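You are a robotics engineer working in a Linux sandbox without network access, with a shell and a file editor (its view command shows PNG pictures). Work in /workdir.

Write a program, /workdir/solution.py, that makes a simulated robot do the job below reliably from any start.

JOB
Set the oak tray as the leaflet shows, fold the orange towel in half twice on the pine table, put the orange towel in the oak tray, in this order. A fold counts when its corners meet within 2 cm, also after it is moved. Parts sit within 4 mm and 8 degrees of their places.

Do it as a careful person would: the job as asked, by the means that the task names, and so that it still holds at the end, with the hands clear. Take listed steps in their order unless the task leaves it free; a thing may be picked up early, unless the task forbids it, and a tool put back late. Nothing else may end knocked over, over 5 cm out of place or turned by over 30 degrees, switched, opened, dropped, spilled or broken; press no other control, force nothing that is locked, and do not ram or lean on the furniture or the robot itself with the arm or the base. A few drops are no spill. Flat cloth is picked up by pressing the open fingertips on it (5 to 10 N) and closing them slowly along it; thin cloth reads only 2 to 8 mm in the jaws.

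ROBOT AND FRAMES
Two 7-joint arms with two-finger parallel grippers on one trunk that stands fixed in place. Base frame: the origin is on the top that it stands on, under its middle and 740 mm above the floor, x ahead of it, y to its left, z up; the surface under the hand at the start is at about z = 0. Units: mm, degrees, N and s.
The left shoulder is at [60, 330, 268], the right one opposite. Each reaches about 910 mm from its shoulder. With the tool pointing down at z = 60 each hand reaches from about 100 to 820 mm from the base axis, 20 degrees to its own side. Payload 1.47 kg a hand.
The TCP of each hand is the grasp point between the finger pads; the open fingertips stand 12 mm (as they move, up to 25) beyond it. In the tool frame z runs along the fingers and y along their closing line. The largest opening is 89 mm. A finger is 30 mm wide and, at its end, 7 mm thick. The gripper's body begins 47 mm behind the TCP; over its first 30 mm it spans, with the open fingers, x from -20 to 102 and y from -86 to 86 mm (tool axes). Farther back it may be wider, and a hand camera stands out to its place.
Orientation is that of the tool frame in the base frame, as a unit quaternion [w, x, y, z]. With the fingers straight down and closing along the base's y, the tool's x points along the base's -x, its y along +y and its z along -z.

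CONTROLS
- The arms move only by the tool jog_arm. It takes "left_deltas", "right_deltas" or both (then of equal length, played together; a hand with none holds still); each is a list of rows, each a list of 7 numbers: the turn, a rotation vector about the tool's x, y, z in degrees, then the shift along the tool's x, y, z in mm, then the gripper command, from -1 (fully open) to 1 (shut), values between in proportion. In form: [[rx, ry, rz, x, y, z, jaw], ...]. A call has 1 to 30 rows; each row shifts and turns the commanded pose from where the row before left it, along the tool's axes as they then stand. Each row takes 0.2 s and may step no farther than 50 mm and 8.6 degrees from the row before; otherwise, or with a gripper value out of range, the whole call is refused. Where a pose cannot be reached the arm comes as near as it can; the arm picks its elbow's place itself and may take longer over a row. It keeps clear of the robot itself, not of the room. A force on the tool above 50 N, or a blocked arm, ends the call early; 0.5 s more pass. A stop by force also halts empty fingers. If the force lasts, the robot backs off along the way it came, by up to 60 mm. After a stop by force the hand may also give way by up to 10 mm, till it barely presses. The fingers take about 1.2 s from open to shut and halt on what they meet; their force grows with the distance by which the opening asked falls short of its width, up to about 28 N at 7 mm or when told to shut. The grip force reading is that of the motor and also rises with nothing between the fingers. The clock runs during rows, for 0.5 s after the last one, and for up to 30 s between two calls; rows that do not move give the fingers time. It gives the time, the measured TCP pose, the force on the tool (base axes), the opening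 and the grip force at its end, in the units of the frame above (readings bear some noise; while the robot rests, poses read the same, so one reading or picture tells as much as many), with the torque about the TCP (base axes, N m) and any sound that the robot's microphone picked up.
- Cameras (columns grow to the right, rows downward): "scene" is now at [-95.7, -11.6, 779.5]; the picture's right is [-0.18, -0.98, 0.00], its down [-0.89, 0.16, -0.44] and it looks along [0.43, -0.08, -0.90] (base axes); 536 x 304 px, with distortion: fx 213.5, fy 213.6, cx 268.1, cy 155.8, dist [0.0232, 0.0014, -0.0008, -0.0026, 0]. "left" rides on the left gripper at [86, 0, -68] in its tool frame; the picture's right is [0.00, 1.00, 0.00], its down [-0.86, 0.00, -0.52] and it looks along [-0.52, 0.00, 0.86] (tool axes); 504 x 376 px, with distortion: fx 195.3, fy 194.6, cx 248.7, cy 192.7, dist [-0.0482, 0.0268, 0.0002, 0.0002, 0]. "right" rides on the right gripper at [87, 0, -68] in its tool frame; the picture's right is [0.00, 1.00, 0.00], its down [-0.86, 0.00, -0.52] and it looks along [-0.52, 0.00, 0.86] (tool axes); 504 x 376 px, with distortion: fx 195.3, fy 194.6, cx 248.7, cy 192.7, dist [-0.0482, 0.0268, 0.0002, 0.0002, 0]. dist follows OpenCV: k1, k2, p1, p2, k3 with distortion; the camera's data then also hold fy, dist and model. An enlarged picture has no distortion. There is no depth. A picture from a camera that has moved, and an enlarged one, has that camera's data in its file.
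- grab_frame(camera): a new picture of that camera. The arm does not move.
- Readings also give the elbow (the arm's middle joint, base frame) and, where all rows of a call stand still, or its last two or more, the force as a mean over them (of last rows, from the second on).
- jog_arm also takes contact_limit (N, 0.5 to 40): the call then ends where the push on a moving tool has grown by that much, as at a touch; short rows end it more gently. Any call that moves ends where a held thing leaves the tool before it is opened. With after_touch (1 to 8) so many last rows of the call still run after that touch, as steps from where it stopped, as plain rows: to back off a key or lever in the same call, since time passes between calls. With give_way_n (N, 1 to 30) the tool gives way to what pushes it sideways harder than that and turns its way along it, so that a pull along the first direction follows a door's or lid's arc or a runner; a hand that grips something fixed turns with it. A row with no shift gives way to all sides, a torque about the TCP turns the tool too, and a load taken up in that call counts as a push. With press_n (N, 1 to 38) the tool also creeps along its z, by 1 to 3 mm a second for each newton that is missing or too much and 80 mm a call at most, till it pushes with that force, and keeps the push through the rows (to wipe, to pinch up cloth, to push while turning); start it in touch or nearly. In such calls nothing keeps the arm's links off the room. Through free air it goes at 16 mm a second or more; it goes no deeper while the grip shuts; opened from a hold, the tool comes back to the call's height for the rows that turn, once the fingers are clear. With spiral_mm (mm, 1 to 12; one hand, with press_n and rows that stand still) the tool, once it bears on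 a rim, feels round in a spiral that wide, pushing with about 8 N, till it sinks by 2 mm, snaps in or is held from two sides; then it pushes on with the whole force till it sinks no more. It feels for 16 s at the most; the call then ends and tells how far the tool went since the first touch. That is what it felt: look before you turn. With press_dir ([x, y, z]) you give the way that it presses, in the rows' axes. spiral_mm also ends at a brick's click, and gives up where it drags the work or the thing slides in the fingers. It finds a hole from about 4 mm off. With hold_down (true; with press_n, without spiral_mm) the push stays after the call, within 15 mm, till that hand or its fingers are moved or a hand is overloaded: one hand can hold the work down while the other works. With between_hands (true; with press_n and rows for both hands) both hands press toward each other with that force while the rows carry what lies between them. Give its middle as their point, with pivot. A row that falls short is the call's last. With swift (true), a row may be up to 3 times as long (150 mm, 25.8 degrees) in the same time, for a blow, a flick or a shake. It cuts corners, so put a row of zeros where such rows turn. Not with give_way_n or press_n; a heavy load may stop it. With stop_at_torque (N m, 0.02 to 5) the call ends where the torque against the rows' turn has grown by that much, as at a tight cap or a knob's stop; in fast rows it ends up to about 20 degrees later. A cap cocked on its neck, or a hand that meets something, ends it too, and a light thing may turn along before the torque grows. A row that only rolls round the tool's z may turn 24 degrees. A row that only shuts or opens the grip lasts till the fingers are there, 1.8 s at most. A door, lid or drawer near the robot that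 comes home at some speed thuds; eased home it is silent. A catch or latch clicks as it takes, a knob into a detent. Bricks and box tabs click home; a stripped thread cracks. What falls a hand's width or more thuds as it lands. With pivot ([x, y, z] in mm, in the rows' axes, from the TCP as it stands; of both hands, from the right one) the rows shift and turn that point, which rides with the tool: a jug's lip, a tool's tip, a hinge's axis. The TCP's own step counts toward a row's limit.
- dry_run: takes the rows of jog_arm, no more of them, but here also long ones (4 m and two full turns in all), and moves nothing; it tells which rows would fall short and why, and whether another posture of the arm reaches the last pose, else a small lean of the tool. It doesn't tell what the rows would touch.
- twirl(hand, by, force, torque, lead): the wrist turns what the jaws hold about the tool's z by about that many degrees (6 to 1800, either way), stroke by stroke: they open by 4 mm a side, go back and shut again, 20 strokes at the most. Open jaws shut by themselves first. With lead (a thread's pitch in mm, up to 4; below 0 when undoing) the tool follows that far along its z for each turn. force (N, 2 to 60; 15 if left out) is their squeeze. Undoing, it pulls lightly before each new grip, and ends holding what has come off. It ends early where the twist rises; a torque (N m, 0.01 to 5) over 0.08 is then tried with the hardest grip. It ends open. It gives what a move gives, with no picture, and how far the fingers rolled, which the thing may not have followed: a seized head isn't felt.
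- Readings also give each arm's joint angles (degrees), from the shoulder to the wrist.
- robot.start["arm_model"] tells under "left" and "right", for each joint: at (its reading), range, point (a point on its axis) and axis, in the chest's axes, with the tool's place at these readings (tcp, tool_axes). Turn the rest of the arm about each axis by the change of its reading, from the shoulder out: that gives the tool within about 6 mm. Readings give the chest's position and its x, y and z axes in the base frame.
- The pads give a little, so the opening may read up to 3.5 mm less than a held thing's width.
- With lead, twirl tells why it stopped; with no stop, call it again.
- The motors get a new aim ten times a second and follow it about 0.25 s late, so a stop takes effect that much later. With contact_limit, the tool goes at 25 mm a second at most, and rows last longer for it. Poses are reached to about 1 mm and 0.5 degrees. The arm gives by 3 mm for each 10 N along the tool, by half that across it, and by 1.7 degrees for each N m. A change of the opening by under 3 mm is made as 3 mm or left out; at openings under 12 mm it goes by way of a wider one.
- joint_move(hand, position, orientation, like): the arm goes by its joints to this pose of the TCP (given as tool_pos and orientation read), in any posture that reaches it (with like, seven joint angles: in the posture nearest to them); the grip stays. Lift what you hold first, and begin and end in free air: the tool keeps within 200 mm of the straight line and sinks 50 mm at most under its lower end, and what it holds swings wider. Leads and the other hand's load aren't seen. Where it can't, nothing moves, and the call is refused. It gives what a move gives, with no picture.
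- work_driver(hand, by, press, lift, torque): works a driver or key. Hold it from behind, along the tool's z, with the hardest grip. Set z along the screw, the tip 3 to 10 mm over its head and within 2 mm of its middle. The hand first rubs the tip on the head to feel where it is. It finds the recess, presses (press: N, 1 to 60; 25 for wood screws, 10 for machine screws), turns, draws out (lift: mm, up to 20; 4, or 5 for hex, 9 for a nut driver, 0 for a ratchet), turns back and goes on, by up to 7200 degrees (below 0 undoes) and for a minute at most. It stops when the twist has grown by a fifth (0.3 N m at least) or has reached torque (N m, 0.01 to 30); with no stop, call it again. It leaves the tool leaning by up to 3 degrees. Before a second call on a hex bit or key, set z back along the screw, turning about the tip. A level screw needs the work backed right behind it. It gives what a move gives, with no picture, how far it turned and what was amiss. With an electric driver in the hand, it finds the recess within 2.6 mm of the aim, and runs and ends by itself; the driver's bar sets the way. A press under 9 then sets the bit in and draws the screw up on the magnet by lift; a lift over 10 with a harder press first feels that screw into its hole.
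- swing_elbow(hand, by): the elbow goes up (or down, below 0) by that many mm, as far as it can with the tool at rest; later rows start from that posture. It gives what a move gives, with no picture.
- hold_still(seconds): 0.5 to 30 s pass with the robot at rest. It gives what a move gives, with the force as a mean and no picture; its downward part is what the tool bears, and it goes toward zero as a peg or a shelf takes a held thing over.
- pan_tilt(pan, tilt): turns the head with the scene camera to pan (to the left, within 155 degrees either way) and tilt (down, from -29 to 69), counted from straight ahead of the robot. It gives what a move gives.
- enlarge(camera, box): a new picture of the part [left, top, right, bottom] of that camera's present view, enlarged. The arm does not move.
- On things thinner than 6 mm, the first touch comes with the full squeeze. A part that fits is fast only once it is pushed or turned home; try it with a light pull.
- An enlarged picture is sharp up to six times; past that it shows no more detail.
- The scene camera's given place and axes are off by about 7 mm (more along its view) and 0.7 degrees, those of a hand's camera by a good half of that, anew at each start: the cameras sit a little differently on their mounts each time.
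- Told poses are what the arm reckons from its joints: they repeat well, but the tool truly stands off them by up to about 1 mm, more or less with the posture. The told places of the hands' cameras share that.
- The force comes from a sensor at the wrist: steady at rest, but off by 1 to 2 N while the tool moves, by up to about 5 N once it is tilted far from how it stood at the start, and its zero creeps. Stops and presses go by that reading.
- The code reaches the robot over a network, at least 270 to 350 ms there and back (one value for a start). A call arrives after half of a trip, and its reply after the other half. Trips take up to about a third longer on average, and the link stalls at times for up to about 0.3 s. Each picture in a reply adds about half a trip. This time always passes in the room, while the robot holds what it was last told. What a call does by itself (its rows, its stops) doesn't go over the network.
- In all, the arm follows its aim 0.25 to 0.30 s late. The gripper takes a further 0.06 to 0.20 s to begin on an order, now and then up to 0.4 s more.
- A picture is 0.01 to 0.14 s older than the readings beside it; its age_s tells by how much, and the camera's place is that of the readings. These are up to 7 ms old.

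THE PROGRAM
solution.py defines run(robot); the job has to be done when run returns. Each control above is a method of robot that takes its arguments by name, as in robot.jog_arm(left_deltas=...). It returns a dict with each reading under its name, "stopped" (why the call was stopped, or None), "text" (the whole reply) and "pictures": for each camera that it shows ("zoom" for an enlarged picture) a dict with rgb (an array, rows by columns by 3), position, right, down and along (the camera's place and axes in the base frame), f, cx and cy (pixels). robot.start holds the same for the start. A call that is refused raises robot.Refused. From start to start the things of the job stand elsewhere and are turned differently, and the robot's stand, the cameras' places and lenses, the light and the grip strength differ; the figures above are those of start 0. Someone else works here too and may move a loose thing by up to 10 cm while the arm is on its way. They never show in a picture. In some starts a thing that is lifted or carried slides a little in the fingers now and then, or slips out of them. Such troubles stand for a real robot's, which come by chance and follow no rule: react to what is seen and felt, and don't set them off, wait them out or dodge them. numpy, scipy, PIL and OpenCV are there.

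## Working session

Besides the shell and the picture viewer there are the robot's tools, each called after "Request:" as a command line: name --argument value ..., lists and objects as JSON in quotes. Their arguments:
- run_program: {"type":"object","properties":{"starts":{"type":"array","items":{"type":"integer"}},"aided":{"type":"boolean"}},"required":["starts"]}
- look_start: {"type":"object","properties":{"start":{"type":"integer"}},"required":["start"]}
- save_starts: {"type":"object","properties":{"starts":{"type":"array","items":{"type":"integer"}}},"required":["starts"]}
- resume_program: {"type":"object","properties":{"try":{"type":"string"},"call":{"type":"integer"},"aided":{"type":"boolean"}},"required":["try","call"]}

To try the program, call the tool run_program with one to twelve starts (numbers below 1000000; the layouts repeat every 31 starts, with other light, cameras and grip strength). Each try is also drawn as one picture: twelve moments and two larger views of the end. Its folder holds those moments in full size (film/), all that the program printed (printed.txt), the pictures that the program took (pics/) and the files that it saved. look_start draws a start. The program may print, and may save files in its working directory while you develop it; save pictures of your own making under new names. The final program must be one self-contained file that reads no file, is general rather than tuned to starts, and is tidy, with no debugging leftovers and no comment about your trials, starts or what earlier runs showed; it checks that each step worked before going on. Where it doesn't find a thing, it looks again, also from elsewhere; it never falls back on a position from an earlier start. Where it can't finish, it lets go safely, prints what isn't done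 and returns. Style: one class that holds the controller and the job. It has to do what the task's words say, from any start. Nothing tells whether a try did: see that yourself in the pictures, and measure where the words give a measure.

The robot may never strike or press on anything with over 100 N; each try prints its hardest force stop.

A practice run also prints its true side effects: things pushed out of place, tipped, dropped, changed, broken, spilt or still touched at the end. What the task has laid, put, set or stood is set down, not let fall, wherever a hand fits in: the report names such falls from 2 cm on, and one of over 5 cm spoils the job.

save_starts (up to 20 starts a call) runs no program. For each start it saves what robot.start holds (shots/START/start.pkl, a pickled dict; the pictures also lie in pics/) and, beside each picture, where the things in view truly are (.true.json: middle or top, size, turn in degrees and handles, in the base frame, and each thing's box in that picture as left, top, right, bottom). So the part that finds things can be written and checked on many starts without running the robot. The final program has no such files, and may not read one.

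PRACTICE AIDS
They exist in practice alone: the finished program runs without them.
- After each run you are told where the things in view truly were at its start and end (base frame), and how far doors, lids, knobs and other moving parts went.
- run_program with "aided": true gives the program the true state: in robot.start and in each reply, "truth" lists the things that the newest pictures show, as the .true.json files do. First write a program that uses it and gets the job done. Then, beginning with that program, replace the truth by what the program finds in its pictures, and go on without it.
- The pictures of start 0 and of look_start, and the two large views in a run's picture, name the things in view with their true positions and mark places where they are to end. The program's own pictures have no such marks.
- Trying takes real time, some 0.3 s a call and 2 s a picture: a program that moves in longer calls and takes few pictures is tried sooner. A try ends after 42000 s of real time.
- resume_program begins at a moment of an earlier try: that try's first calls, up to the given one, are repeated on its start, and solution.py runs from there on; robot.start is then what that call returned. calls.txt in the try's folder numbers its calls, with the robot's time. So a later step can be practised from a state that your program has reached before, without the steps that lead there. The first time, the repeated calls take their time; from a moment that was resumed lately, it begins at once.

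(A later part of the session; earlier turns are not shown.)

```bash
cd /workdir && ls && ls runs | tail -8 && wc -l src/*.py dev/*.py dev/*.sh
```

```text
__pycache__
dev
pics
runs
shots
solution.py
src
start0
tmp
065_start2
066_start2
067_start2
068_start2
069_start2
070_start2
071_start2
072_start2
   149 src/0_geometry.py
   333 src/1_vision.py
    62 src/2_cloth.py
    88 src/3_arm.py
   284 src/4_control.py
   243 src/5_tray.py
   250 src/6_towel.py
   168 dev/base.py
    17 dev/data.py
    67 dev/e1.py
    29 dev/e2.py
    19 dev/e3.py
    27 dev/e4.py
    93 dev/e5.py
    13 dev/e6.py
     2 dev/ed.py
    60 dev/lib.py
    29 dev/m_t.py
     3 dev/m_tray.py
    42 dev/m_x.py
    29 dev/m_x_corner.py
    49 dev/m_x_direct.py
    46 dev/m_x_hand.py
    36 dev/m_x_nose.py
    57 dev/m_x_pinch.py
    42 dev/m_x_right.py
    31 dev/m_x_scoop.py
    17 dev/mont.py
   113 dev/trace.py
    16 dev/mk.sh
     4 dev/show.sh
    15 dev/tr.sh
     3 dev/tw.sh
     2 dev/var.sh
     3 dev/x.sh
     2 dev/xs.sh
     2 dev/xv.sh
  2445 total
```

```bash
cd /workdir && cat src/0_geometry.py src/2_cloth.py
```

```text
"""Sets the oak tray as the leaflet shows, folds the orange towel twice and lays it in the tray.

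Lengths are mm, angles degrees. A pose is a pair (position, axes) in the base frame.
"""
import contextlib
import itertools

import cv2
import numpy as np
from scipy.ndimage import gaussian_filter1d, minimum_filter1d
from scipy.optimize import least_squares
from scipy.signal import correlate
from scipy.spatial import KDTree
from scipy.spatial.transform import Rotation

SHOULDER = {"left": np.array([60.0, 330.0, 268.0]), "right": np.array([60.0, -330.0, 268.0])}
SIDE = {"left": -1, "right": 1}
FULL_OPEN = 88.8
FAR_EDGE, TOWEL = 730, (395, 275)
AHEAD, LEFT, UP = np.eye(3)


class Setback(Exception):
    """A step did not work; it may be tried again."""


# ---------------------------------------------------------------- geometry

def other(hand):
    return "left" if hand == "right" else "right"


def rot(vector):
    return Rotation.from_rotvec(vector, degrees=True).as_matrix()


def rotvec(matrix):
    return Rotation.from_matrix(matrix).as_rotvec(degrees=True)


def norm(v):
    return np.linalg.norm(v, axis=-1)


def unit(v):
    return np.asarray(v, float) / np.maximum(norm(v), 1e-9)[..., None]


def bearing(v):
    return float(np.degrees(np.arctan2(v[1], v[0])))


def toward(angle):
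    return np.array([np.cos(np.radians(angle)), np.sin(np.radians(angle)), 0.0])


def angle_between(a, b):
    return np.degrees(np.arccos(np.clip((unit(a) * unit(b)).sum(-1), -1, 1)))


def swing(a, b):
    """The shortest rotation vector that takes direction a to b."""
    return unit(np.cross(a, b)) * angle_between(a, b)


def wrap(angle, period=360):
    return (angle + period / 2) % period - period / 2


def at(p, z):
    return np.array([p[0], p[1], z], float)


def placed(pose, points):
    return pose[0] + np.asarray(points, float) @ pose[1].T


def within(pose, points):
    return (np.asarray(points, float) - pose[0]) @ pose[1]


def compose(outer, inner):
    return placed(outer, inner[0]), outer[1] @ inner[1]


def inverse(pose):
    return -pose[0] @ pose[1], pose[1].T


def raised(pose, by):
    return pose[0] + by * UP, pose[1]


def attitude(heading, lean=0.0, lean_to=0.0):
    """Tool axes with the camera side at `heading` and the fingers leaning from straight down toward `lean_to`."""
    return rot(np.cross(toward(lean_to), UP) * lean) @ rot(UP * heading) @ np.diag([1.0, -1.0, -1.0])


def split(axes):
    """The heading of tool axes and their lean as a rotation vector."""
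    lean = swing(-UP, axes[:, 2])
    return bearing(rot(-lean) @ axes[:, 0]), lean


def tip_length(width):
    """How far the fingertips stand beyond the TCP at this opening."""
    return float(np.interp(width, [0, 20, 30, 40, 50, 70, FULL_OPEN], [24.5, 25.1, 24.8, 24.1, 22.7, 18.6, 12.1]))


def spot(point, axes, z):
    """The pose that puts the shut fingertips over `point`, their lowest edge at height z."""
    return at(point, z + 10 * abs(axes[2, 0]) + 4 * abs(axes[2, 1])) - 25 * axes[:, 2], axes


def ring(z, x, y=None, corner=None):
    """A circle of radius x, or a rounded rectangle with half sides x and y, at height z."""
    y, corner = (x, x) if y is None else (y, corner)
    angles = np.radians(np.arange(5, 360, 10))
    c, s = np.cos(angles), np.sin(angles)
    return np.c_[np.sign(c) * (x - corner) + corner * c, np.sign(s) * (y - corner) + corner * s, np.full(36, z)]


def along_loop(loop, count):
    """Evenly spaced points round a closed polygon, and its direction at each."""
    sides = np.roll(loop, -1, 0) - loop
    ends = np.cumsum(norm(sides))
    marks = (np.arange(count) + 0.5) * ends[-1] / count
    i = np.searchsorted(ends, marks)
    return loop[i] + sides[i] - unit(sides[i]) * (ends[i] - marks)[:, None], unit(sides[i])


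def hand_pieces(width):
    """Convex pieces of the fingers and the gripper's body, in tool axes."""
    tip, half = tip_length(width), width / 2
    pad = [(x, half + y, tip - back) for back, wide, thick in ((0, 10, 7), (30, 15, 14))
           for x in (-wide, wide) for y in (0, thick)]
    link = pad[4:] + [(x, y, -47) for x in (-17, 17) for y in (0.7 * half, 0.5 * half + 64)]
    body = list(itertools.product((-20, 40), (-60, 60), (-47, -77)))
    return [np.array(piece) * [1, side, 1] for piece in (pad, link) for side in (1, -1)] + [np.array(body, float)]


def hand_cloud(width):
    """Points spread through the fingers, the gripper's body, the camera and the wrist, in tool axes."""
    rest = [((40, 102), (-22, 22), (-47, -95)), ((-42, 42), (-42, 42), (-105, -200))]
    pieces = hand_pieces(width) + [np.array(list(itertools.product(*spans))) for spans in rest]
    return np.concatenate([np.linspace(a, b, 4) for piece in pieces for a, b in itertools.combinations(piece, 2)])


SIDEWAYS = attitude(80, 75, 80)


def cloth_patch(redness, share):
    """The largest patch that is redder than wood, cut off at a share of its own redness: its mask and its border."""
    level, mask, border = 0.52, np.zeros(redness.shape, bool), np.zeros((1, 2), np.int32)
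    for _ in range(2):
        loops = cv2.findContours(cv2.morphologyEx(np.uint8(redness > level), cv2.MORPH_OPEN, np.ones((3, 3))),
                                 cv2.RETR_EXTERNAL, cv2.CHAIN_APPROX_NONE)[0]
        if loops:
            border = max(loops, key=cv2.contourArea)[:, 0]
            mask = cv2.fillPoly(np.zeros(redness.shape, np.uint8), [border], 1) > 0
            level = share * np.median(redness[mask])
    return mask, border


class Outline:
    """The border of the towel on a level, where all views that show a spot agree on its colour."""
    SPOTS = np.stack(np.meshgrid(np.arange(250, 800, 1.5), np.arange(-560, 660, 1.5), 0.0, indexing="ij"), -1)[:, :, 0]

    def __init__(self, views, height, allowed, share=0.54):
        pixels = [view.project(self.SPOTS + height * UP) for view in views]
        seen = np.array([sample(view.clear, px) for view, px in zip(views, pixels)]) > 0
        redness = np.where(seen, [sample(view.redness(), px) for view, px in zip(views, pixels)], 9).min(0)
        mask, border = cloth_patch(redness * (seen.any(0) & allowed), share)
        self.inside, self.area = self.SPOTS[::3, ::3][mask[::3, ::3]], 1.5 ** 2 * mask.sum()
        if self.area < 4000:
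            raise Setback("the towel is not to be seen")
        loop = gaussian_filter1d(self.SPOTS[border[:, 1], border[:, 0]], 1.2, axis=0, mode="wrap")
        self.points = along_loop(loop, int(norm(np.roll(loop, 1, 0) - loop).sum() / 2) + 1)[0]
        self.middle = (self.points.min(0) + self.points.max(0)) / 2

    def tips(self):
        """The corners, sharpest first: each one's point, the direction into the cloth, and its angle."""
        back, ahead = (unit(np.roll(self.points, shift, 0) - self.points) for shift in (14, -14))
        angles = np.where(np.cross(ahead, back)[:, 2] > 0, angle_between(ahead, back), 180)
        sharp = np.flatnonzero((angles < 135) & (angles == minimum_filter1d(angles, 25, mode="wrap")))
        return [(self.points[i], bearing(ahead[i] + back[i]), angles[i]) for i in sharp[np.argsort(angles[sharp])]]

    def frame(self, along):
        """The pose and half sizes of the rectangle round the cloth, its x axis the long side nearest to `along`."""
        middle, sides, angle = cv2.minAreaRect(np.float32(self.points[:, :2]))
        angle = along + wrap(angle + 90 * (sides[1] > sides[0]) - along, 180)
        return (at(middle, 0), rot(UP * angle)), np.array([max(sides), min(sides)]) / 2

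    def section(self, pose, low, high):
        """Where the two sides of the cloth cross the y axis of a pose, on average over a stretch of its x axis."""
        x, y, _ = within(pose, self.points).T
        sides = [y[(x > low) & (x < high) & (y * side > 0)] for side in (-1, 1)]
        return np.array([np.median(side) if len(side) else 0 for side in sides])


def lowest_corner(views):
    """The lowest point of a hanging cloth, where the lines of sight to it meet, and by how much they miss."""
    eyes, crossers = [], []
    for view in views:
        rays = view.sight(cloth_patch(view.redness() * view.clear, 0.56)[1]) @ view.pose[1].T
        slopes = rays[:, 2] / np.maximum(rays @ unit(at(view.pose[1][:, 2], 0)), 0.05)
        ray = unit(rays[slopes < slopes.min() + 0.008].mean(0))
        eyes.append(view.pose[0])
        crossers.append(np.eye(3) - np.outer(ray, ray))
    point = np.linalg.lstsq(np.concatenate(crossers), np.concatenate([c @ e for c, e in zip(crossers, eyes)]))[0]
    return point, max(norm(c @ (point - e)) for c, e in zip(crossers, eyes))
```

```bash
cd /workdir && cat src/6_towel.py
```

```text
    # ------------------------------------------------------------ handling the towel

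    def lane(self):
        """The y from which the table is free for the towel, to the left of the tray."""
        return placed(self.where["tray"], SHAPES["tray"].points)[:, 1].max() + 62

    def look_down(self, hand, middle, z):
        """Two views of a spot, from opposite sides."""
        out = bearing(middle - SHOULDER[hand]) / 2
        headings = sorted((out - 80, out + 80), key=lambda heading: abs(heading - self.here(hand)[3]))
        path = [(at(middle, z) + 0.1 * z * toward(heading), attitude(heading)) for heading in headings]
        self.rise(hand, 150)
        self.opening[hand] = FULL_OPEN
        self.ready(hand, path)
        views = [self.look(hand)]
        self.move(hand, path[1])
        return views + [self.look(hand)]

    def see_towel(self, aside, height, z=300):
        """The outline of the towel, seen from above its middle; that is expected so far aside in the lane."""
        self.park("right")
        lane = self.lane()
        for middle in ((565, lane + aside, 0), (520, lane + 80, 0), (520, lane + 380, 0)):
            with contextlib.suppress(Setback):
                for _ in range(2):
                    over = np.clip(middle, [430, lane + 60, 0], [620, 450, 0])
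                    outline = Outline(self.look_down("left", over, z), height, self.bare_table())
                    self.cloth, middle = outline.inside, outline.middle
                    if norm(middle - over) < 110:
                        break
                return outline
        raise Setback("the towel is not to be found")

    def pinch(self, spots, width, least, then):
        """Presses the open fingertips on the cloth at each hand's point and heading, shuts them and lifts a little."""
        poses = {}
        for hand, (point, heading) in spots.items():
            self.rise(hand, 100)
            self.opening[hand] = width
            leaning = [spot(point, attitude(heading, lean, heading), 0) for lean in (0, 12, -12, 24, -24)]
            paths = [[raised(pose, 90), pose, raised(pose, 90), *then[hand]] for pose in leaning]
            path = max(paths, key=lambda path: min(self.plan(hand, path)[0], 6))
            self.ready(hand, path)
            poses[hand] = path[1]
        self.follow({hand: [raised(pose, spots[hand][0][2] + 1)] for hand, pose in poses.items()}, step=30)
        jaws = np.r_[[self.jaw(hand)] * 5, np.linspace(self.jaw(hand), 1, 7)]
        self.call("jog_arm", **{hand + "_deltas": [[0] * 6 + [jaw] for jaw in jaws.tolist()] for hand in spots}, press_n=6)
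        self.grip(spots, 0)
        self.follow({hand: [raised(pose, 25)] for hand, pose in poses.items()}, step=15)
        if min(map(self.width, spots)) < least:
            raise Setback("the jaws did not get the towel")

    def sweep(self, hand, y, heading, stops):
        """A path of the fingertips by x, height and lean; the right hand, which reaches across, leans more."""
        share, lean_to = (1, 33) if hand == "right" else (0.75, 0)
        return [spot([x, y], attitude(heading * SIDE[hand], share * lean, lean_to), z) for x, z, lean in stops]

    def over_edge(self, hand, y, heading, drop, end):
        """The way out over the table's far edge with a hanging cloth, down, and back, which draws it out flat."""
        return self.sweep(hand, y, heading, ((FAR_EDGE - 90, drop + 50, 42), (FAR_EDGE + 20, drop + 20, 47),
                                             (FAR_EDGE + 22, 50, 47), (FAR_EDGE - 50, 20, 42), (end, 10, 22)))

    def leave(self, hands, width):
        """Lets go of a cloth that was drawn toward the robot, and backs away from it."""
        self.grip(hands, width)
        paths = {}
        for hand in hands:
            position, axes = self.pose(hand)
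            paths[hand] = [(position + [-12, -6 * SIDE[hand] * (len(hands) - 1), 18], axes), (position + [20, 0, 130], axes)]
        self.follow(paths)

    def see_tail(self, near):
        """The lowest corner of the hanging towel, by the right hand from the side."""
        views = []
        for aside in (70, -35):
            position = at(near + aside * SIDEWAYS[:, 1] - 150 * SIDEWAYS[:, 2], max(near[2], 150))
            self.move("right", (position, SIDEWAYS))
            views.append(self.look("right"))
        tail, miss = lowest_corner(views)
        if miss > 20 or norm((tail - near)[:2]) > 150 or not 70 < tail[2] < 240:
            raise Setback("the towel does not hang by a corner")
        return tail

    def diagonal(self, span):
        """The way to lay the towel down by its diagonal: slantwise, so that the other corners trail behind."""
        stops = ((420, 228, 33), (450, 188, 33), (620, 112, 38), (700, 25, 42))
        return {hand: self.sweep(hand, -30 + 0.9 * apart, 70, [(430, 320, 33)]) + self.sweep(hand, self.lane() + apart, 70, stops)
                for hand, apart in (("left", span), ("right", 0))}

    def take_diagonal(self, outline):
        """Lifts the towel by a corner and catches the opposite one, which hangs lowest. Gives their distance."""
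        y, heading = self.lane(), -105
        top = np.array([535, max(y + 60, 40), 610])
        tail = at(top - [15, 50, 0], 150)
        point, inward, _ = min(outline.tips(), key=lambda tip: abs(tip[2] - 70) + 0.5 * tip[0] @ toward(30))
        self.pinch({"left": (at(point + 4 * toward(inward), 4), inward)}, 46, 1,
                   {"left": [(top, attitude(heading, 35, -20)), *self.diagonal(450)["left"]]})
        self.move("left", raised(self.pose("left"), 190), (top, attitude(heading, 35, -20)), step=40)
        self.opening["right"] = FULL_OPEN
        self.ready("right", [(at(tail - 150 * SIDEWAYS[:, 2], 190), SIDEWAYS), (tail, SIDEWAYS), self.diagonal(0)["right"][0]])
        for _ in range(7):
            near, tail = tail, self.see_tail(tail)
            held = placed(self.pose("left"), 20 * UP)
            side = wrap(bearing(tail - held) + 75)
            turn = np.clip(heading + np.clip(side, -25, 25) - side, -185, 10) - heading
            if abs(turn) > 25 and norm((tail - held)[:2]) > 30:
                heading += turn
                self.move("left", (top, attitude(heading, 35, -20)))
                self.call("hold_still", seconds=1)
                tail = at(held, 0) + rot(UP * turn) @ (tail - at(held, 0))
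            elif norm(tail - near) < 45:
                catch = tail + 6 * UP - 14 * SIDEWAYS[:, 2]
                self.move("right", (catch - 70 * SIDEWAYS[:, 2], SIDEWAYS), (catch, SIDEWAYS), step=25)
                self.grip(["right"], 0)
                if self.width("right") > 1:
                    return norm(held - tail)
                self.grip(["right"], FULL_OPEN)
                self.move("right", (catch - 100 * SIDEWAYS[:, 2], SIDEWAYS))
        raise Setback("the jaws did not get the hanging corner")

    def lay_diagonal(self, span):
        """Lays the towel down, folded along its diagonal. The right hand keeps its corner."""
        paths = self.diagonal(span)
        self.follow({hand: path[:1] for hand, path in paths.items()}, step=35)
        self.ready("right", paths["right"] + self.over_edge("right", self.lane(), 45, 280, 450), sway=50)
        self.ready("left", paths["left"], sway=50)
        self.follow({hand: path[1:] for hand, path in paths.items()}, step=25)
        self.move("left", raised(self.pose("left"), -15))
        self.grip(["left"], 50)
        position, axes = self.pose("left")
        self.move("left", (position + [0, 25, 30], axes), (position + [-20, 25, 110], axes))

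    def take_long_edge(self, span):
        """The left hand takes the corner that shares a long edge with the right's, and both draw the towel out."""
        expected = np.array([500, self.lane() + 0.67 * span, 0])
        outline = Outline(self.look_down("left", expected + 30 * AHEAD, 230), 4, self.bare_table())
        tips = [tip for tip in outline.tips() if norm(tip[0] - expected) < 100 and tip[2] < 112]
        if not tips:
            raise Setback("the towel's next corner does not show")
        point, inward, _ = min(tips, key=lambda tip: norm(tip[0] - expected))
        self.draw_flat({"left": (point, inward)})

    def draw_flat(self, corners):
        """Takes up the corners, pulls the long edge between the hands taut and draws the towel out flat."""
        y = self.lane()
        right, left = self.over_edge("right", y, 45, 280, 445), lambda far: self.over_edge("left", far, 45, 280, 445)
        self.pinch({hand: (at(point + 4 * toward(inward), 4), inward) for hand, (point, inward) in corners.items()}, 46, 1,
                   {"left": left(y + 390), "right": right})
        self.follow({"left": [raised(self.pose("left"), 70), left(y + 330)[0]],
                     "right": [raised(self.pose("right"), 75), right[0]]}, step=35)
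        self.ready("right", right, sway=60)
        self.move("left", left(y + 425)[0], contact_limit=3.5)
        far = placed(self.pose("left"), 25 * UP)[1] - 8
        if not -60 < far - y - TOWEL[0] < 15:
            raise Setback("the hands do not hold the ends of a long edge")
        self.follow({"left": left(far), "right": right}, step=25)
        self.leave(SIDE, 45)

    def spread(self):
        """Gets the towel to lie open and flat, and gives its outline."""
        on_top = True
        for _ in range(12):
            outline = self.see_towel(195, 4)
            frame, (length, breadth) = outline.frame(90)
            corners = {hand: tip[:2] for hand, side in SIDE.items() for tip in outline.tips()
                       if norm(tip[0] - placed(frame, [-side * length, breadth, 0])) < 25 and 80 < tip[2] < 105}
            if outline.area > 0.95 * np.prod(TOWEL) and outline.area > 0.92 * 4 * length * breadth:
                return outline
            try:
                if len(corners) == 2 and abs(2 * length - TOWEL[0]) < 20 and breadth > 0.4 * TOWEL[1] and not on_top:
                    on_top = True
                    self.draw_flat(corners)
                    continue
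                span = self.take_diagonal(outline)
                self.lay_diagonal(span)
                on_top = not on_top
                if not on_top:
                    self.take_long_edge(span)
            except Setback as setback:
                print(f"Trying again: {setback}")
            self.put_towel_down()
        raise Setback("the towel does not lie flat")

    def fold_lengthwise(self, outline):
        """Lifts the flat towel by the middles of its short edges, so that it folds, and draws it onto the table."""
        frame, (length, _) = outline.frame(90)
        ends = {hand: placed(frame, [-side * (length - 15), outline.section(frame, *sorted((-side * length, -side * 0.6 * length)))
                                     .mean() + self.B1, 4]) for hand, side in SIDE.items()}
        along, span = bearing(ends["left"] - ends["right"]), norm(ends["left"] - ends["right"])
        paths = {hand: self.over_edge(hand, self.lane() + 15 + (hand == "left") * (span + 4), 90, 140, 480) for hand in SIDE}
        self.pinch({hand: (ends[hand], along + 180 * (hand == "left")) for hand in SIDE}, 60, 1.5, paths)
        self.follow({hand: [raised(self.pose(hand), 70), *path] for hand, path in paths.items()}, step=25)
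        self.leave(SIDE, 40)

    def fold_across(self, outline):
        """Lifts the strip by its middle, so that it folds again, and draws it onto the table."""
        frame, (length, breadth) = outline.frame(90)
        across = frame[0], frame[1] @ rot(UP * -90)
        point = placed(across, [breadth - 55, outline.section(across, -0.8 * breadth, 0.8 * breadth).mean() + self.B2, 10])
        path = self.over_edge("left", self.lane() + 90, 90, 200, 490)
        self.pinch({"left": (point, bearing(across[1][:, 0]))}, 65, 6, {"left": path})
        self.move("left", raised(self.pose("left"), 200), *path, step=25)
        self.leave(["left"], 40)

    def into_bay(self, side):
        """The way to draw the folded towel along the tray's bay: over the table's far edge, or along the table."""
        tray = self.where["tray"]
        middle, back = placed(tray, BAY_MIDDLE), tray[1][:, 1] * np.sign(tray[1][:2, 1].sum())
        if back[0] > 0.7:
            far = max(FAR_EDGE + 30 - middle[0], 180)
            stops = [(50, 310, 35), (far, 250, 42), (far, 60, 42)]
        else:
            stops = [(390, 225, 42), (380, 200, 42), (240, 130, 40)]
        return [spot(middle + behind * back, attitude(bearing(back) + 90 * side, lean, bearing(back)), z)
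                for behind, z, lean in stops + [(120, 48, 35), (-40, 30, 28), (-88, 14, 22)]]

    def lay_in_tray(self, outline):
        """Takes the folded towel by its last fold, lifts it and draws it into the tray."""
        frame, (length, _) = outline.frame(0)
        side = 1 if abs(self.where["tray"][1][0, 1]) > 0.7 else -1
        point, heading = placed(frame, [12 - length, 0, 14]), bearing(frame[1][:, 0]) + 90 * side
        path = [spot(point + shift, attitude(heading, 28, 50), shift[2]) for shift in ([55, 0, 130], [70, -50, 280])]
        path += self.into_bay(side)
        self.park("left")
        self.pinch({"right": (point, heading)}, 60, 4, {"right": path})
        self.move("right", *path, step=25)
        self.grip(["right"], 38)
        position, axes = self.pose("right")
        self.move("right", (position - 60 * axes[:, 2], axes), (at(position, 200), axes), step=25)

    def out_of_tray(self):
        """Brings the towel back from the tray to the table."""
        middle = placed(self.where["tray"], BAY_MIDDLE)
        heading = wrap(bearing(self.where["tray"][1][:, 0]) - 45, 180) + 45
        path = [spot(middle, attitude(heading), 290), self.sweep("right", self.lane() + 60, 80, [(560, 290, 25)])[0]]
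        self.pinch({"right": (at(middle, 25), heading)}, 70, 1, {"right": path})
        self.move("right", *path, step=25)
        self.put_towel_down()

    def put_towel_down(self):
        """Lays down what the hands hold of the towel, so that a held corner stands out, and lets go."""
        hands, y = [hand for hand in SIDE if self.opening[hand] == 0], self.lane()
        holding = [hand for hand in hands if self.width(hand) > 1 and self.pose(hand)[0][2] > 70]
        stops = {"left": ((y + 220, 130), (y + 350, 12)), "right": ((y + 60, 130), (y + 30, 12))}
        if holding:
            self.follow({hand: [self.sweep(hand, at_y, 80, [(580, z, 25)])[0] for at_y, z in stops[hand]] for hand in holding},
                        step=30)
        if hands:
            self.leave(hands, 50)
```

```bash
cd /workdir && cat src/3_arm.py src/4_control.py
```

```text
# ---------------------------------------------------------------- arm kinematics

class Arm:
    """One arm's kinematics, worked out for many postures (rows of joint angles) at once."""

    def __init__(self, hand, model):
        self.hand = hand
        self.zero, self.range, self.points, self.axes, self.tcp = (
            np.array(model[key], float) for key in ("at", "range", "point", "axis", "tcp"))
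        self.range[[3, 5], 0] = 25, 3  # a straighter elbow or wrist is too near its singularity
        self.range[1, 1] = 36  # beyond it the elbow can no longer be swung outward
        self.tool_axes = np.array(model["tool_axes"]).T
        self.leaflet = np.array([[0.0, 0.0, -1e4]])

    def forward(self, postures):
        turn, shift, points, axes = np.eye(3)[None].repeat(len(postures), 0), SHOULDER[self.hand] * UP, [], []
        for point, axis, change in zip(self.points, self.axes, (postures - self.zero).T):
            points.append(turn @ point + shift)
            axes.append(turn @ axis)
            turn = turn @ rot(change[:, None] * axis)
            shift = points[-1] - turn @ point
        return turn @ self.tcp + shift, turn @ self.tool_axes, np.stack(points, 1), np.stack(axes, 1)

    def reach(self, postures, pose, rounds):
        """The least joint changes toward a pose, as the robot's own controller makes them, and what is left."""
        postures = postures.copy()
        for _ in range(rounds):
            tcp, tool, points, axes = self.forward(postures)
            miss = np.c_[pose[0] - tcp, rotvec(pose[1] @ tool.transpose(0, 2, 1))]
            rates = np.concatenate([np.radians(np.cross(axes, tcp[:, None] - points)), axes], 2)
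            step = (rates @ np.linalg.solve(rates.transpose(0, 2, 1) @ rates + 1e-3 * np.eye(6), miss[..., None]))[..., 0]
            postures += step / np.maximum(1, abs(step).max(1, keepdims=True) / 25)
        return postures, abs(miss).max(1)

    def postures(self, pose):
        out = bearing(pose[0] - SHOULDER[self.hand])
        roll = SIDE[self.hand] * wrap(out - split(pose[1])[0])
        seeds = np.array([[first, second, 0.8 * wrap(SIDE[self.hand] * out - first), 100, fifth, 50, roll - fifth]
                          for first in range(10, 171, 10) for second in (-85, -35, 40) for fifth in (-80, 0, 80)], float)
        found, miss = self.reach(seeds, pose, 16)
        found = wrap(found[miss < 0.5])
        found = found[(found[:, 0] > 0) & (self.margin(found) > 0)]
        return found[np.unique(np.round(found / 4), axis=0, return_index=True)[1]]

    def room(self, postures):
        """The least margin to the leaflet or the table."""
        tcp, tool, points, axes = self.forward(postures)
        along, inward = SIDE[self.hand] * axes[:, 2], SIDE[self.hand] * axes[:, 1]
        sheet = (self.leaflet - points[0, 0]).T
        a, b, c = along @ sheet, inward @ sheet, np.cross(along, inward) @ sheet
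        upper_arm = np.sqrt((a - a.clip(0, 290)) ** 2 + (b - b.clip(0, 85)) ** 2 + c ** 2).min(1) - 62
        links = np.stack([points[:, 3], points[:, [3, 5]].mean(1), points[:, 5], points[:, 6] - 97 * tool[:, :, 2]], 1)
        forearm = norm(links[:, :, None] - self.leaflet).min((1, 2)) - 75
        wrist = norm((tcp - 130 * tool[:, :, 2])[:, None] - self.leaflet).min(1) - 50
        return np.min([upper_arm, forearm, wrist, links[..., 2].min(1) - 140], 0)

    def margin(self, postures):
        """The least margin to a joint's stop."""
        return np.minimum(postures - self.range[:, 0], self.range[:, 1] - postures).min(1)

    def rehearse(self, postures, poses):
        """The least room, and the least margin to a joint's stop, on the way through the poses from each posture."""
        margins = []
        for pose in poses:
            postures, miss = self.reach(postures, pose, 3)
            margins.append([self.room(postures), np.where(miss > 3, -miss - 20, self.margin(postures))])
        return np.min(margins, 0)


def coordinates(hand, pose, roll=0.0):
    """A pose as position, heading and lean, the heading unwound to where the wrist can roll."""
    heading, lean = split(pose[1])
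    middle = bearing(pose[0] - SHOULDER[hand]) - SIDE[hand] * roll
    return np.r_[pose[0], middle + wrap(heading - middle), lean]


def tracks(starts, paths, step, turn):
    """Each hand's path cut into small steps, the hands passing their waypoints together."""
    rows = {hand: [starts[hand]] for hand in paths}
    for goals in zip(*paths.values()):
        ends = {hand: coordinates(hand, goal) for hand, goal in zip(paths, goals)}
        gaps = [ends[hand] - rows[hand][-1] for hand in paths]
        count = int(max(max(norm(gap[:3]) / step, (abs(gap[3]) + norm(gap[4:])) / turn) for gap in gaps)) + 1
        for hand in paths:
            rows[hand] += list(np.linspace(rows[hand][-1], ends[hand], count + 1)[1:])
    return {hand: [(row[:3], rot(row[4:]) @ attitude(row[3])) for row in rows[hand]] for hand in paths}


# ---------------------------------------------------------------- controller and job

class Job:
    GRIP_HEIGHT = {"yellow": 4, "pink": 4, "teal": 4, "crock": 6, "cork": 6.5, "dish": 9, "soap": 7}
    HOLDER = {"cork": "crock", "soap": "dish"}
    SEAT_HEIGHT = {"cork": 25.5, "soap": 13}
    SURVEY = {"left": [(450, 300, 300, -135, 0, 0), (540, 320, 240, -90, 30, -20), (470, 260, 250, -45, 0, 0),
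                       (480, 200, 210, -10, 28, -90), (500, 330, 230, 10, 22, 150), (480, 420, 280, -60, 20, 30),
                       (450, 500, 300, -90, 0, 0)],
              "right": [(450, -260, 300, 135, 0, 0), (580, -250, 240, 90, 30, 0), (520, -240, 230, 45, 0, 0),
                        (430, -270, 230, 0, 22, 180), (450, -110, 230, 0, 0, 0), (430, 80, 220, -15, 25, 110),
                        (520, -20, 230, -60, 0, 0)]}

    def __init__(self, robot):
        self.robot, self.last = robot, robot.start
        self.arms = {hand: Arm(hand, robot.start["arm_model"][hand]) for hand in SIDE}
        self.opening = {hand: FULL_OPEN for hand in SIDE}
        self.mount = {camera: np.zeros(6) for camera in ("scene", *SIDE)}
        self.lens = {hand: View(robot.start["pictures"][hand], np.zeros(6)) for hand in SIDE}
        for hand, lens in self.lens.items():
            lens.pose = compose(inverse(self.pose(hand)), lens.told)
        self.where, self.match, self.set, self.held = {}, {}, [], None
        self.cloth = np.zeros((0, 3))

    # ------------------------------------------------------------ moving

    def call(self, control, **arguments):
        reply = getattr(self.robot, control)(**arguments)
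        if "left_tool_pos" in reply:
            self.last = reply
        if self.held:
            name, hand, hold = self.held
            if "left the tool" in reply["text"] or self.width(hand) < 12:
                self.held = None
            else:
                self.where[name] = compose(self.pose(hand), inverse(hold))
        return reply

    def pose(self, hand):
        w, *vector = self.last[hand + "_orientation"]
        return np.array(self.last[hand + "_tool_pos"], float), Rotation.from_quat([*vector, w]).as_matrix()

    def width(self, hand):
        return self.last[hand + "_width"]

    def joints(self, hand):
        return np.array([self.last[hand + "_joint angles"]], float)

    def here(self, hand):
        return coordinates(hand, self.pose(hand), self.joints(hand)[0, 6])

    def jaw(self, hand):
        return float(1 - 2 * min(self.opening[hand] / FULL_OPEN, 1))

    def transit(self, hand, legs, end, sway):
        """The room of the arm and the hand while the joints turn from posture to posture, for many such ways."""
        arm, start = self.arms[hand], self.pose(hand)
        corners = np.r_[np.concatenate(hand_pieces(self.width(hand))), [[102, 0, -47]]]
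        floor = min(placed(start, corners)[:, 2].min(), placed(end, corners)[:, 2].min(), 120) - 25
        margins = []
        for i in range(1, 2 * len(legs) - 2):
            between = (legs[i // 2] + legs[(i + 1) // 2]) / 2
            tcp, tool = arm.forward(between)[:2]
            margins += [arm.room(between) + 4, tcp[:, 2] + (tool[:, 2] @ corners.T).min(1) - floor,
                        sway + 10 - norm(tcp - start[0] - i / (2 * len(legs) - 2) * (end[0] - start[0])),
                        tcp[:, 2] - min(start[0][2], end[0][2]) + 45]
        return np.min(margins, 0)

    def plan(self, hand, path, sway=150):
        """The room that the arm has along a path, and the postures to go through first if the present one won't do.

        The posture may change on the way to the path's start, or beforehand with the tool at rest.
        """
        arm, now, start = self.arms[hand], self.joints(hand), self.pose(hand)
        best = arm.rehearse(now, tracks({hand: self.here(hand)}, {hand: path}, 50, 12)[hand][1:]).min(), []
        for end, *rest in (path, [start, *path]):
            postures = arm.postures(end) if best[0] < 10 else []
            if len(postures):
                legs, change = np.linspace(now, postures, 5), abs(postures - now).max(1)
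                if end is start:
                    legs = np.array([arm.reach(leg, start, 6)[0] for leg in legs])
                room = arm.rehearse(postures, tracks({hand: coordinates(hand, end)}, {hand: rest}, 50, 12)[hand]).min(0)
                room = np.minimum(room, self.transit(hand, legs, end, sway))
                i = np.argmax(np.minimum(room, 16) - change / 40)
                size = change[i] / 40 if end is start else abs(postures[i, 0] - now[0, 0]) / 80
                if room[i] > best[0] + 2:
                    best = room[i], legs[[4] if size < 1 else [2, 4] if size < 2 else [1, 2, 3, 4], i]
        return best

    def ready(self, hand, path, sway=150, least=-6):
        """Goes to the start of a path, in a posture from which the arm can follow all of it."""
        room, legs = self.plan(hand, path, sway)
        if room < least:
            raise Setback(f"the {hand} arm has no room for that")
        with contextlib.suppress(self.robot.Refused):
            for leg in legs:
                (tcp,), (tool,) = self.arms[hand].forward(leg[None])[:2]
                *vector, w = Rotation.from_matrix(tool).as_quat().tolist()
                self.call("joint_move", hand=hand, position=tcp.tolist(), orientation=[w, *vector], like=leg.tolist())
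        self.move(hand, path[0])

    def follow(self, paths, step=45, **options):
        """Moves the hands through their waypoints. With a contact limit, tells whether something was touched."""
        rows = {}
        for hand, poses in tracks({hand: self.here(hand) for hand in paths}, paths, step, 8).items():
            arm, now = self.arms[hand], self.joints(hand)
            if arm.rehearse(now, poses)[0, 0] < min(-12, arm.room(now)[0] - 5):
                raise Setback(f"the {hand} arm would run out of room")
            steps = [compose(inverse(a), b) for a, b in zip(poses, poses[1:])]
            rows[hand + "_deltas"] = [np.r_[rotvec(turn), shift, self.jaw(hand)].tolist() for shift, turn in steps]
        for first in range(0, len(steps), 30):
            reply = self.call("jog_arm", **{key: value[first:first + 30] for key, value in rows.items()}, **options)
            if reply["stopped"] and "contact_limit" in options and "left the tool" not in reply["stopped"]:
                return True
            if reply["stopped"] or "out of reach" in reply["text"]:
                raise Setback(reply["stopped"] or "a pose is out of reach")
        return False

    def move(self, hand, *path, **options):
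        return self.follow({hand: path}, **options)

    def grip(self, hands, width):
        """Opens or shuts the jaws. A grip that stalls before it squeezes is eased and shut again."""
        self.opening.update({hand: width for hand in hands})
        self.call("jog_arm", **{hand + "_deltas": [[0] * 6 + [self.jaw(hand)]] for hand in hands})
        for hand in list(hands) * 2:
            if width == 0 and self.last[hand + "_gripper_force"] < 13:
                eased = 1 - 2 * min((self.width(hand) + 6) / FULL_OPEN, 1)
                self.call("jog_arm", **{hand + "_deltas": [[0] * 6 + [eased], [0] * 6 + [1]]})

    def press(self, hand, force, **options):
        self.call("jog_arm", **{hand + "_deltas": [[0] * 6 + [self.jaw(hand)]] * 7}, press_n=force, **options)

    def rise(self, hand, height):
        position, axes = self.pose(hand)
        if position[2] < height - 5:
            self.move(hand, (at(position, height), axes), step=30)

    def park(self, hand):
        home = np.array([440.0, -470 * SIDE[hand], 290]), attitude(70 * SIDE[hand])
        if norm(self.pose(hand)[0] - home[0]) > 50:
            self.rise(hand, 170)
            if self.plan(hand, [home])[0] < 4:
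                self.rise(hand, 260)
            self.ready(hand, [home], sway=200, least=-12)

    def clearance(self, points, ignore=(), table=True):
        """How near points come to the table, the cloths and the other things."""
        gaps = [points[:, 2].min() + 3] * table
        for name, pose in self.where.items():
            x, y, z = within(pose, points).T
            if name == "leaflet":
                gaps.append(np.maximum(0.877 * (x - 94) + 0.48 * z, abs(y) - 210).min())
            elif name == "tray":
                outside = np.max([abs(x) - 135, abs(y) - 140, z + 3 - np.where(x > 53, WELL_TOP, TRAY_RIM)], 0)
                in_bay = np.min([88 - abs(x - BAY_MIDDLE[0]), 131 - abs(y), z + 3 - TRAY_FLOOR], 0)
                gaps.append(np.maximum(outside, in_bay).min() + 99 * (name in ignore))
            elif name not in ignore:
                gaps.append(SHAPES[name].distance(pose, points).min())
        if len(self.cloth):
            gaps.append(np.maximum(KDTree(self.cloth[:, :2]).query(points[:, :2])[0], points[:, 2] - 80).min() + 2)
        return min(gaps)

    # ------------------------------------------------------------ looking

    def view_of(self, camera, picture):
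        pieces = [placed(self.pose(camera), piece) for piece in hand_pieces(self.width(camera))] if camera in SIDE else []
        return View(picture, self.mount[camera], pieces)

    def look(self, camera):
        return self.view_of(camera, self.call("grab_frame", camera=camera)["pictures"][camera])

    def close_up(self, hand, point, radius):
        lens = self.lens[hand]
        corners = within(self.pose(hand), point) + box((-radius, radius), (-radius, radius), [0]) @ lens.pose[1].T
        pixels = np.int32(np.clip(lens.project(corners), 0, np.array(lens.clear.shape[::-1]) - 1))
        if np.ptp(pixels, axis=0).min() < 40:
            return self.look(hand)
        reply = self.call("enlarge", camera=hand, box=np.r_[pixels.min(0), pixels.max(0)].tolist())
        return self.view_of(hand, reply["pictures"]["zoom"])

    def survey(self):
        """Looks the table over with both hands, calibrates their cameras and finds everything."""
        views = {hand: [self.look(hand)] for hand in SIDE}
        self.follow({hand: [(at(self.pose(hand)[0] * [0.9, 1, 1], 300), self.pose(hand)[1])] for hand in SIDE})
        for stops in zip(*self.SURVEY.values()):
            self.follow({hand: [(np.array(stop[:3], float), attitude(*stop[3:]))] for hand, stop in zip(SIDE, stops)})
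            for hand in SIDE:
                views[hand].append(self.look(hand))
        for hand in SIDE:
            self.mount[hand] = calibrate(views[hand])
            for view in views[hand]:
                view.remount(self.mount[hand])
        for name in ("leaflet", "tray", "board", *PARTS):
            self.where[name] = search(name, views["right"][2:] + views["left"][3:5], self.open_table(name))[1]
        self.cloth = Outline(views["left"][1:4], 12, self.bare_table()).inside
        sheet = [(94 - z * 145 / 265, y, z) for z, count in ((265, 22), (200, 8), (130, 8), (60, 8))
                 for y in np.linspace(-210, 210, count)]
        for arm in self.arms.values():
            arm.leaflet = placed(self.where["leaflet"], sheet)

    def open_table(self, name):
        if name == "leaflet":
            return GRID[..., 0] < 320
        x, y, _ = np.moveaxis(within(self.where["leaflet"], GRID), -1, 0)
        in_reach = np.min([norm(GRID - at(shoulder, 0)) for shoulder in SHOULDER.values()], 0) < 690
        return ((x > 105) | (abs(y) > 220)) & (abs(GRID[..., 0] - 450) < 270) & in_reach

    def bare_table(self):
        """The spots of an outline that are not on the tray or the board, whose wood is nearly the towel's colour."""
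        return np.all([SHAPES[name].distance(self.where[name], Outline.SPOTS + 4 * UP) > 5 for name in ("tray", "board")], 0)

    def find_again(self, name, tried):
        """Looks the whole table over for a thing that is not at the spots tried."""
        self.park("left")
        self.rise("right", 200)
        views = []
        for stop in self.SURVEY["right"][1:]:
            self.ready("right", [(np.array(stop[:3], float), attitude(*stop[3:]))])
            views.append(self.look("right"))
        untried = np.all([norm(GRID - at(point, 0)) > 35 for point in tried], 0)
        self.where[name] = search(name, views, self.open_table(name) & untried)[1]

    def focus(self, name):
        """The point to look at: a part's middle, or the tray's next empty well."""
        if name in PARTS:
            return np.minimum(self.where[name][0], [np.inf, np.inf, 55])
        empty = [(80, 0.8 * well[1], WELL_TOP) for part, well in WELLS.items() if part not in self.set]
        return placed(self.where[name], (empty + [(50, 0, WELL_TOP)])[0])

    def view_on(self, hand, name):
        """A close view of a thing, less what the parts in the hand or in the tray cover."""
        view = self.close_up(hand, self.focus(name), 75 if name in PARTS else 300 if self.held or "dish" in self.set else 150)
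        for part in self.set * (name == "tray") + list(self.held[:1] if self.held else ()):
            view.hide(placed(self.where[part], SHAPES[part].points))
        return view

    def still_there(self, hand, name):
        view, before = self.view_on(hand, name), self.where[name]
        if name in PARTS:
            score, pose = refine(SHAPES[name], [view], before, [3, 3, 0], [0, 0, 4])
        else:
            score, pose = locate(name, [view], before, self.open_table(name))
        across = np.cross(pose[0] - before[0], unit(before[0] - view.pose[0]))
        return score > 0.45 * self.match[name] and norm(across) < (4 if name in PARTS else 6)

    def keep_track(self, views, but):
        """Follows loose parts that someone has moved, so that the hands keep clear of them."""
        for name in set(BRIGHT_PARTS) - {but, *self.set, self.held and self.held[0]}:
            points = placed(self.where[name], 0.7 * SHAPES[name].points)[None]
            in_sight = [view for view in views if sample(view.clear, view.project(points)).all()]
            if in_sight and colour_vote(SHAPES[name].colour, in_sight, points).mean() < 0.1:
                score, pose = search(name, views, self.open_table(name) & (norm(GRID - at(points[0, 0], 0)) < 125))
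                if score > 0.25:
                    self.where[name] = pose

    def inspect(self, name):
        """Measures a thing from opposite sides, and searches for it if it has gone."""
        tried, height = [], 210 if name == "tray" and "dish" in self.set else 150
        for attempt in range(6):
            middle, paths = self.focus(name), {}
            for hand in ("right", "left")[:1 + (name in PARTS)]:
                out = bearing(middle - SHOULDER[hand]) / 2 + 25 * (attempt % 2)
                headings = sorted((out - 75, out + 75), key=lambda heading: abs(heading - self.here(hand)[3]))
                paths[hand] = [(at(middle, height) + 15 * toward(heading), attitude(heading)) for heading in headings]
            hand = self.held[1] if self.held else max(paths, key=lambda hand: min(self.plan(hand, paths[hand])[0], 4))
            self.park(other(hand))
            self.rise(hand, 150)
            self.ready(hand, paths[hand])
            views, wide = [self.view_on(hand, name)], [self.look(hand)]
            self.move(hand, paths[hand][1])
            views.append(self.view_on(hand, name))
            self.keep_track(wide + [self.look(hand)], name)
            score, pose = locate(name, views, self.where[name], self.open_table(name))
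            if score > 0.32 - 0.01 * attempt:
                self.where[name], self.match[name] = pose, score
                if norm(self.focus(name) - middle) < 30:
                    return views
            elif attempt % 2:
                tried.append(middle)
                self.find_again(name, tried)
        raise Setback(f"the {name} is not to be seen")
```

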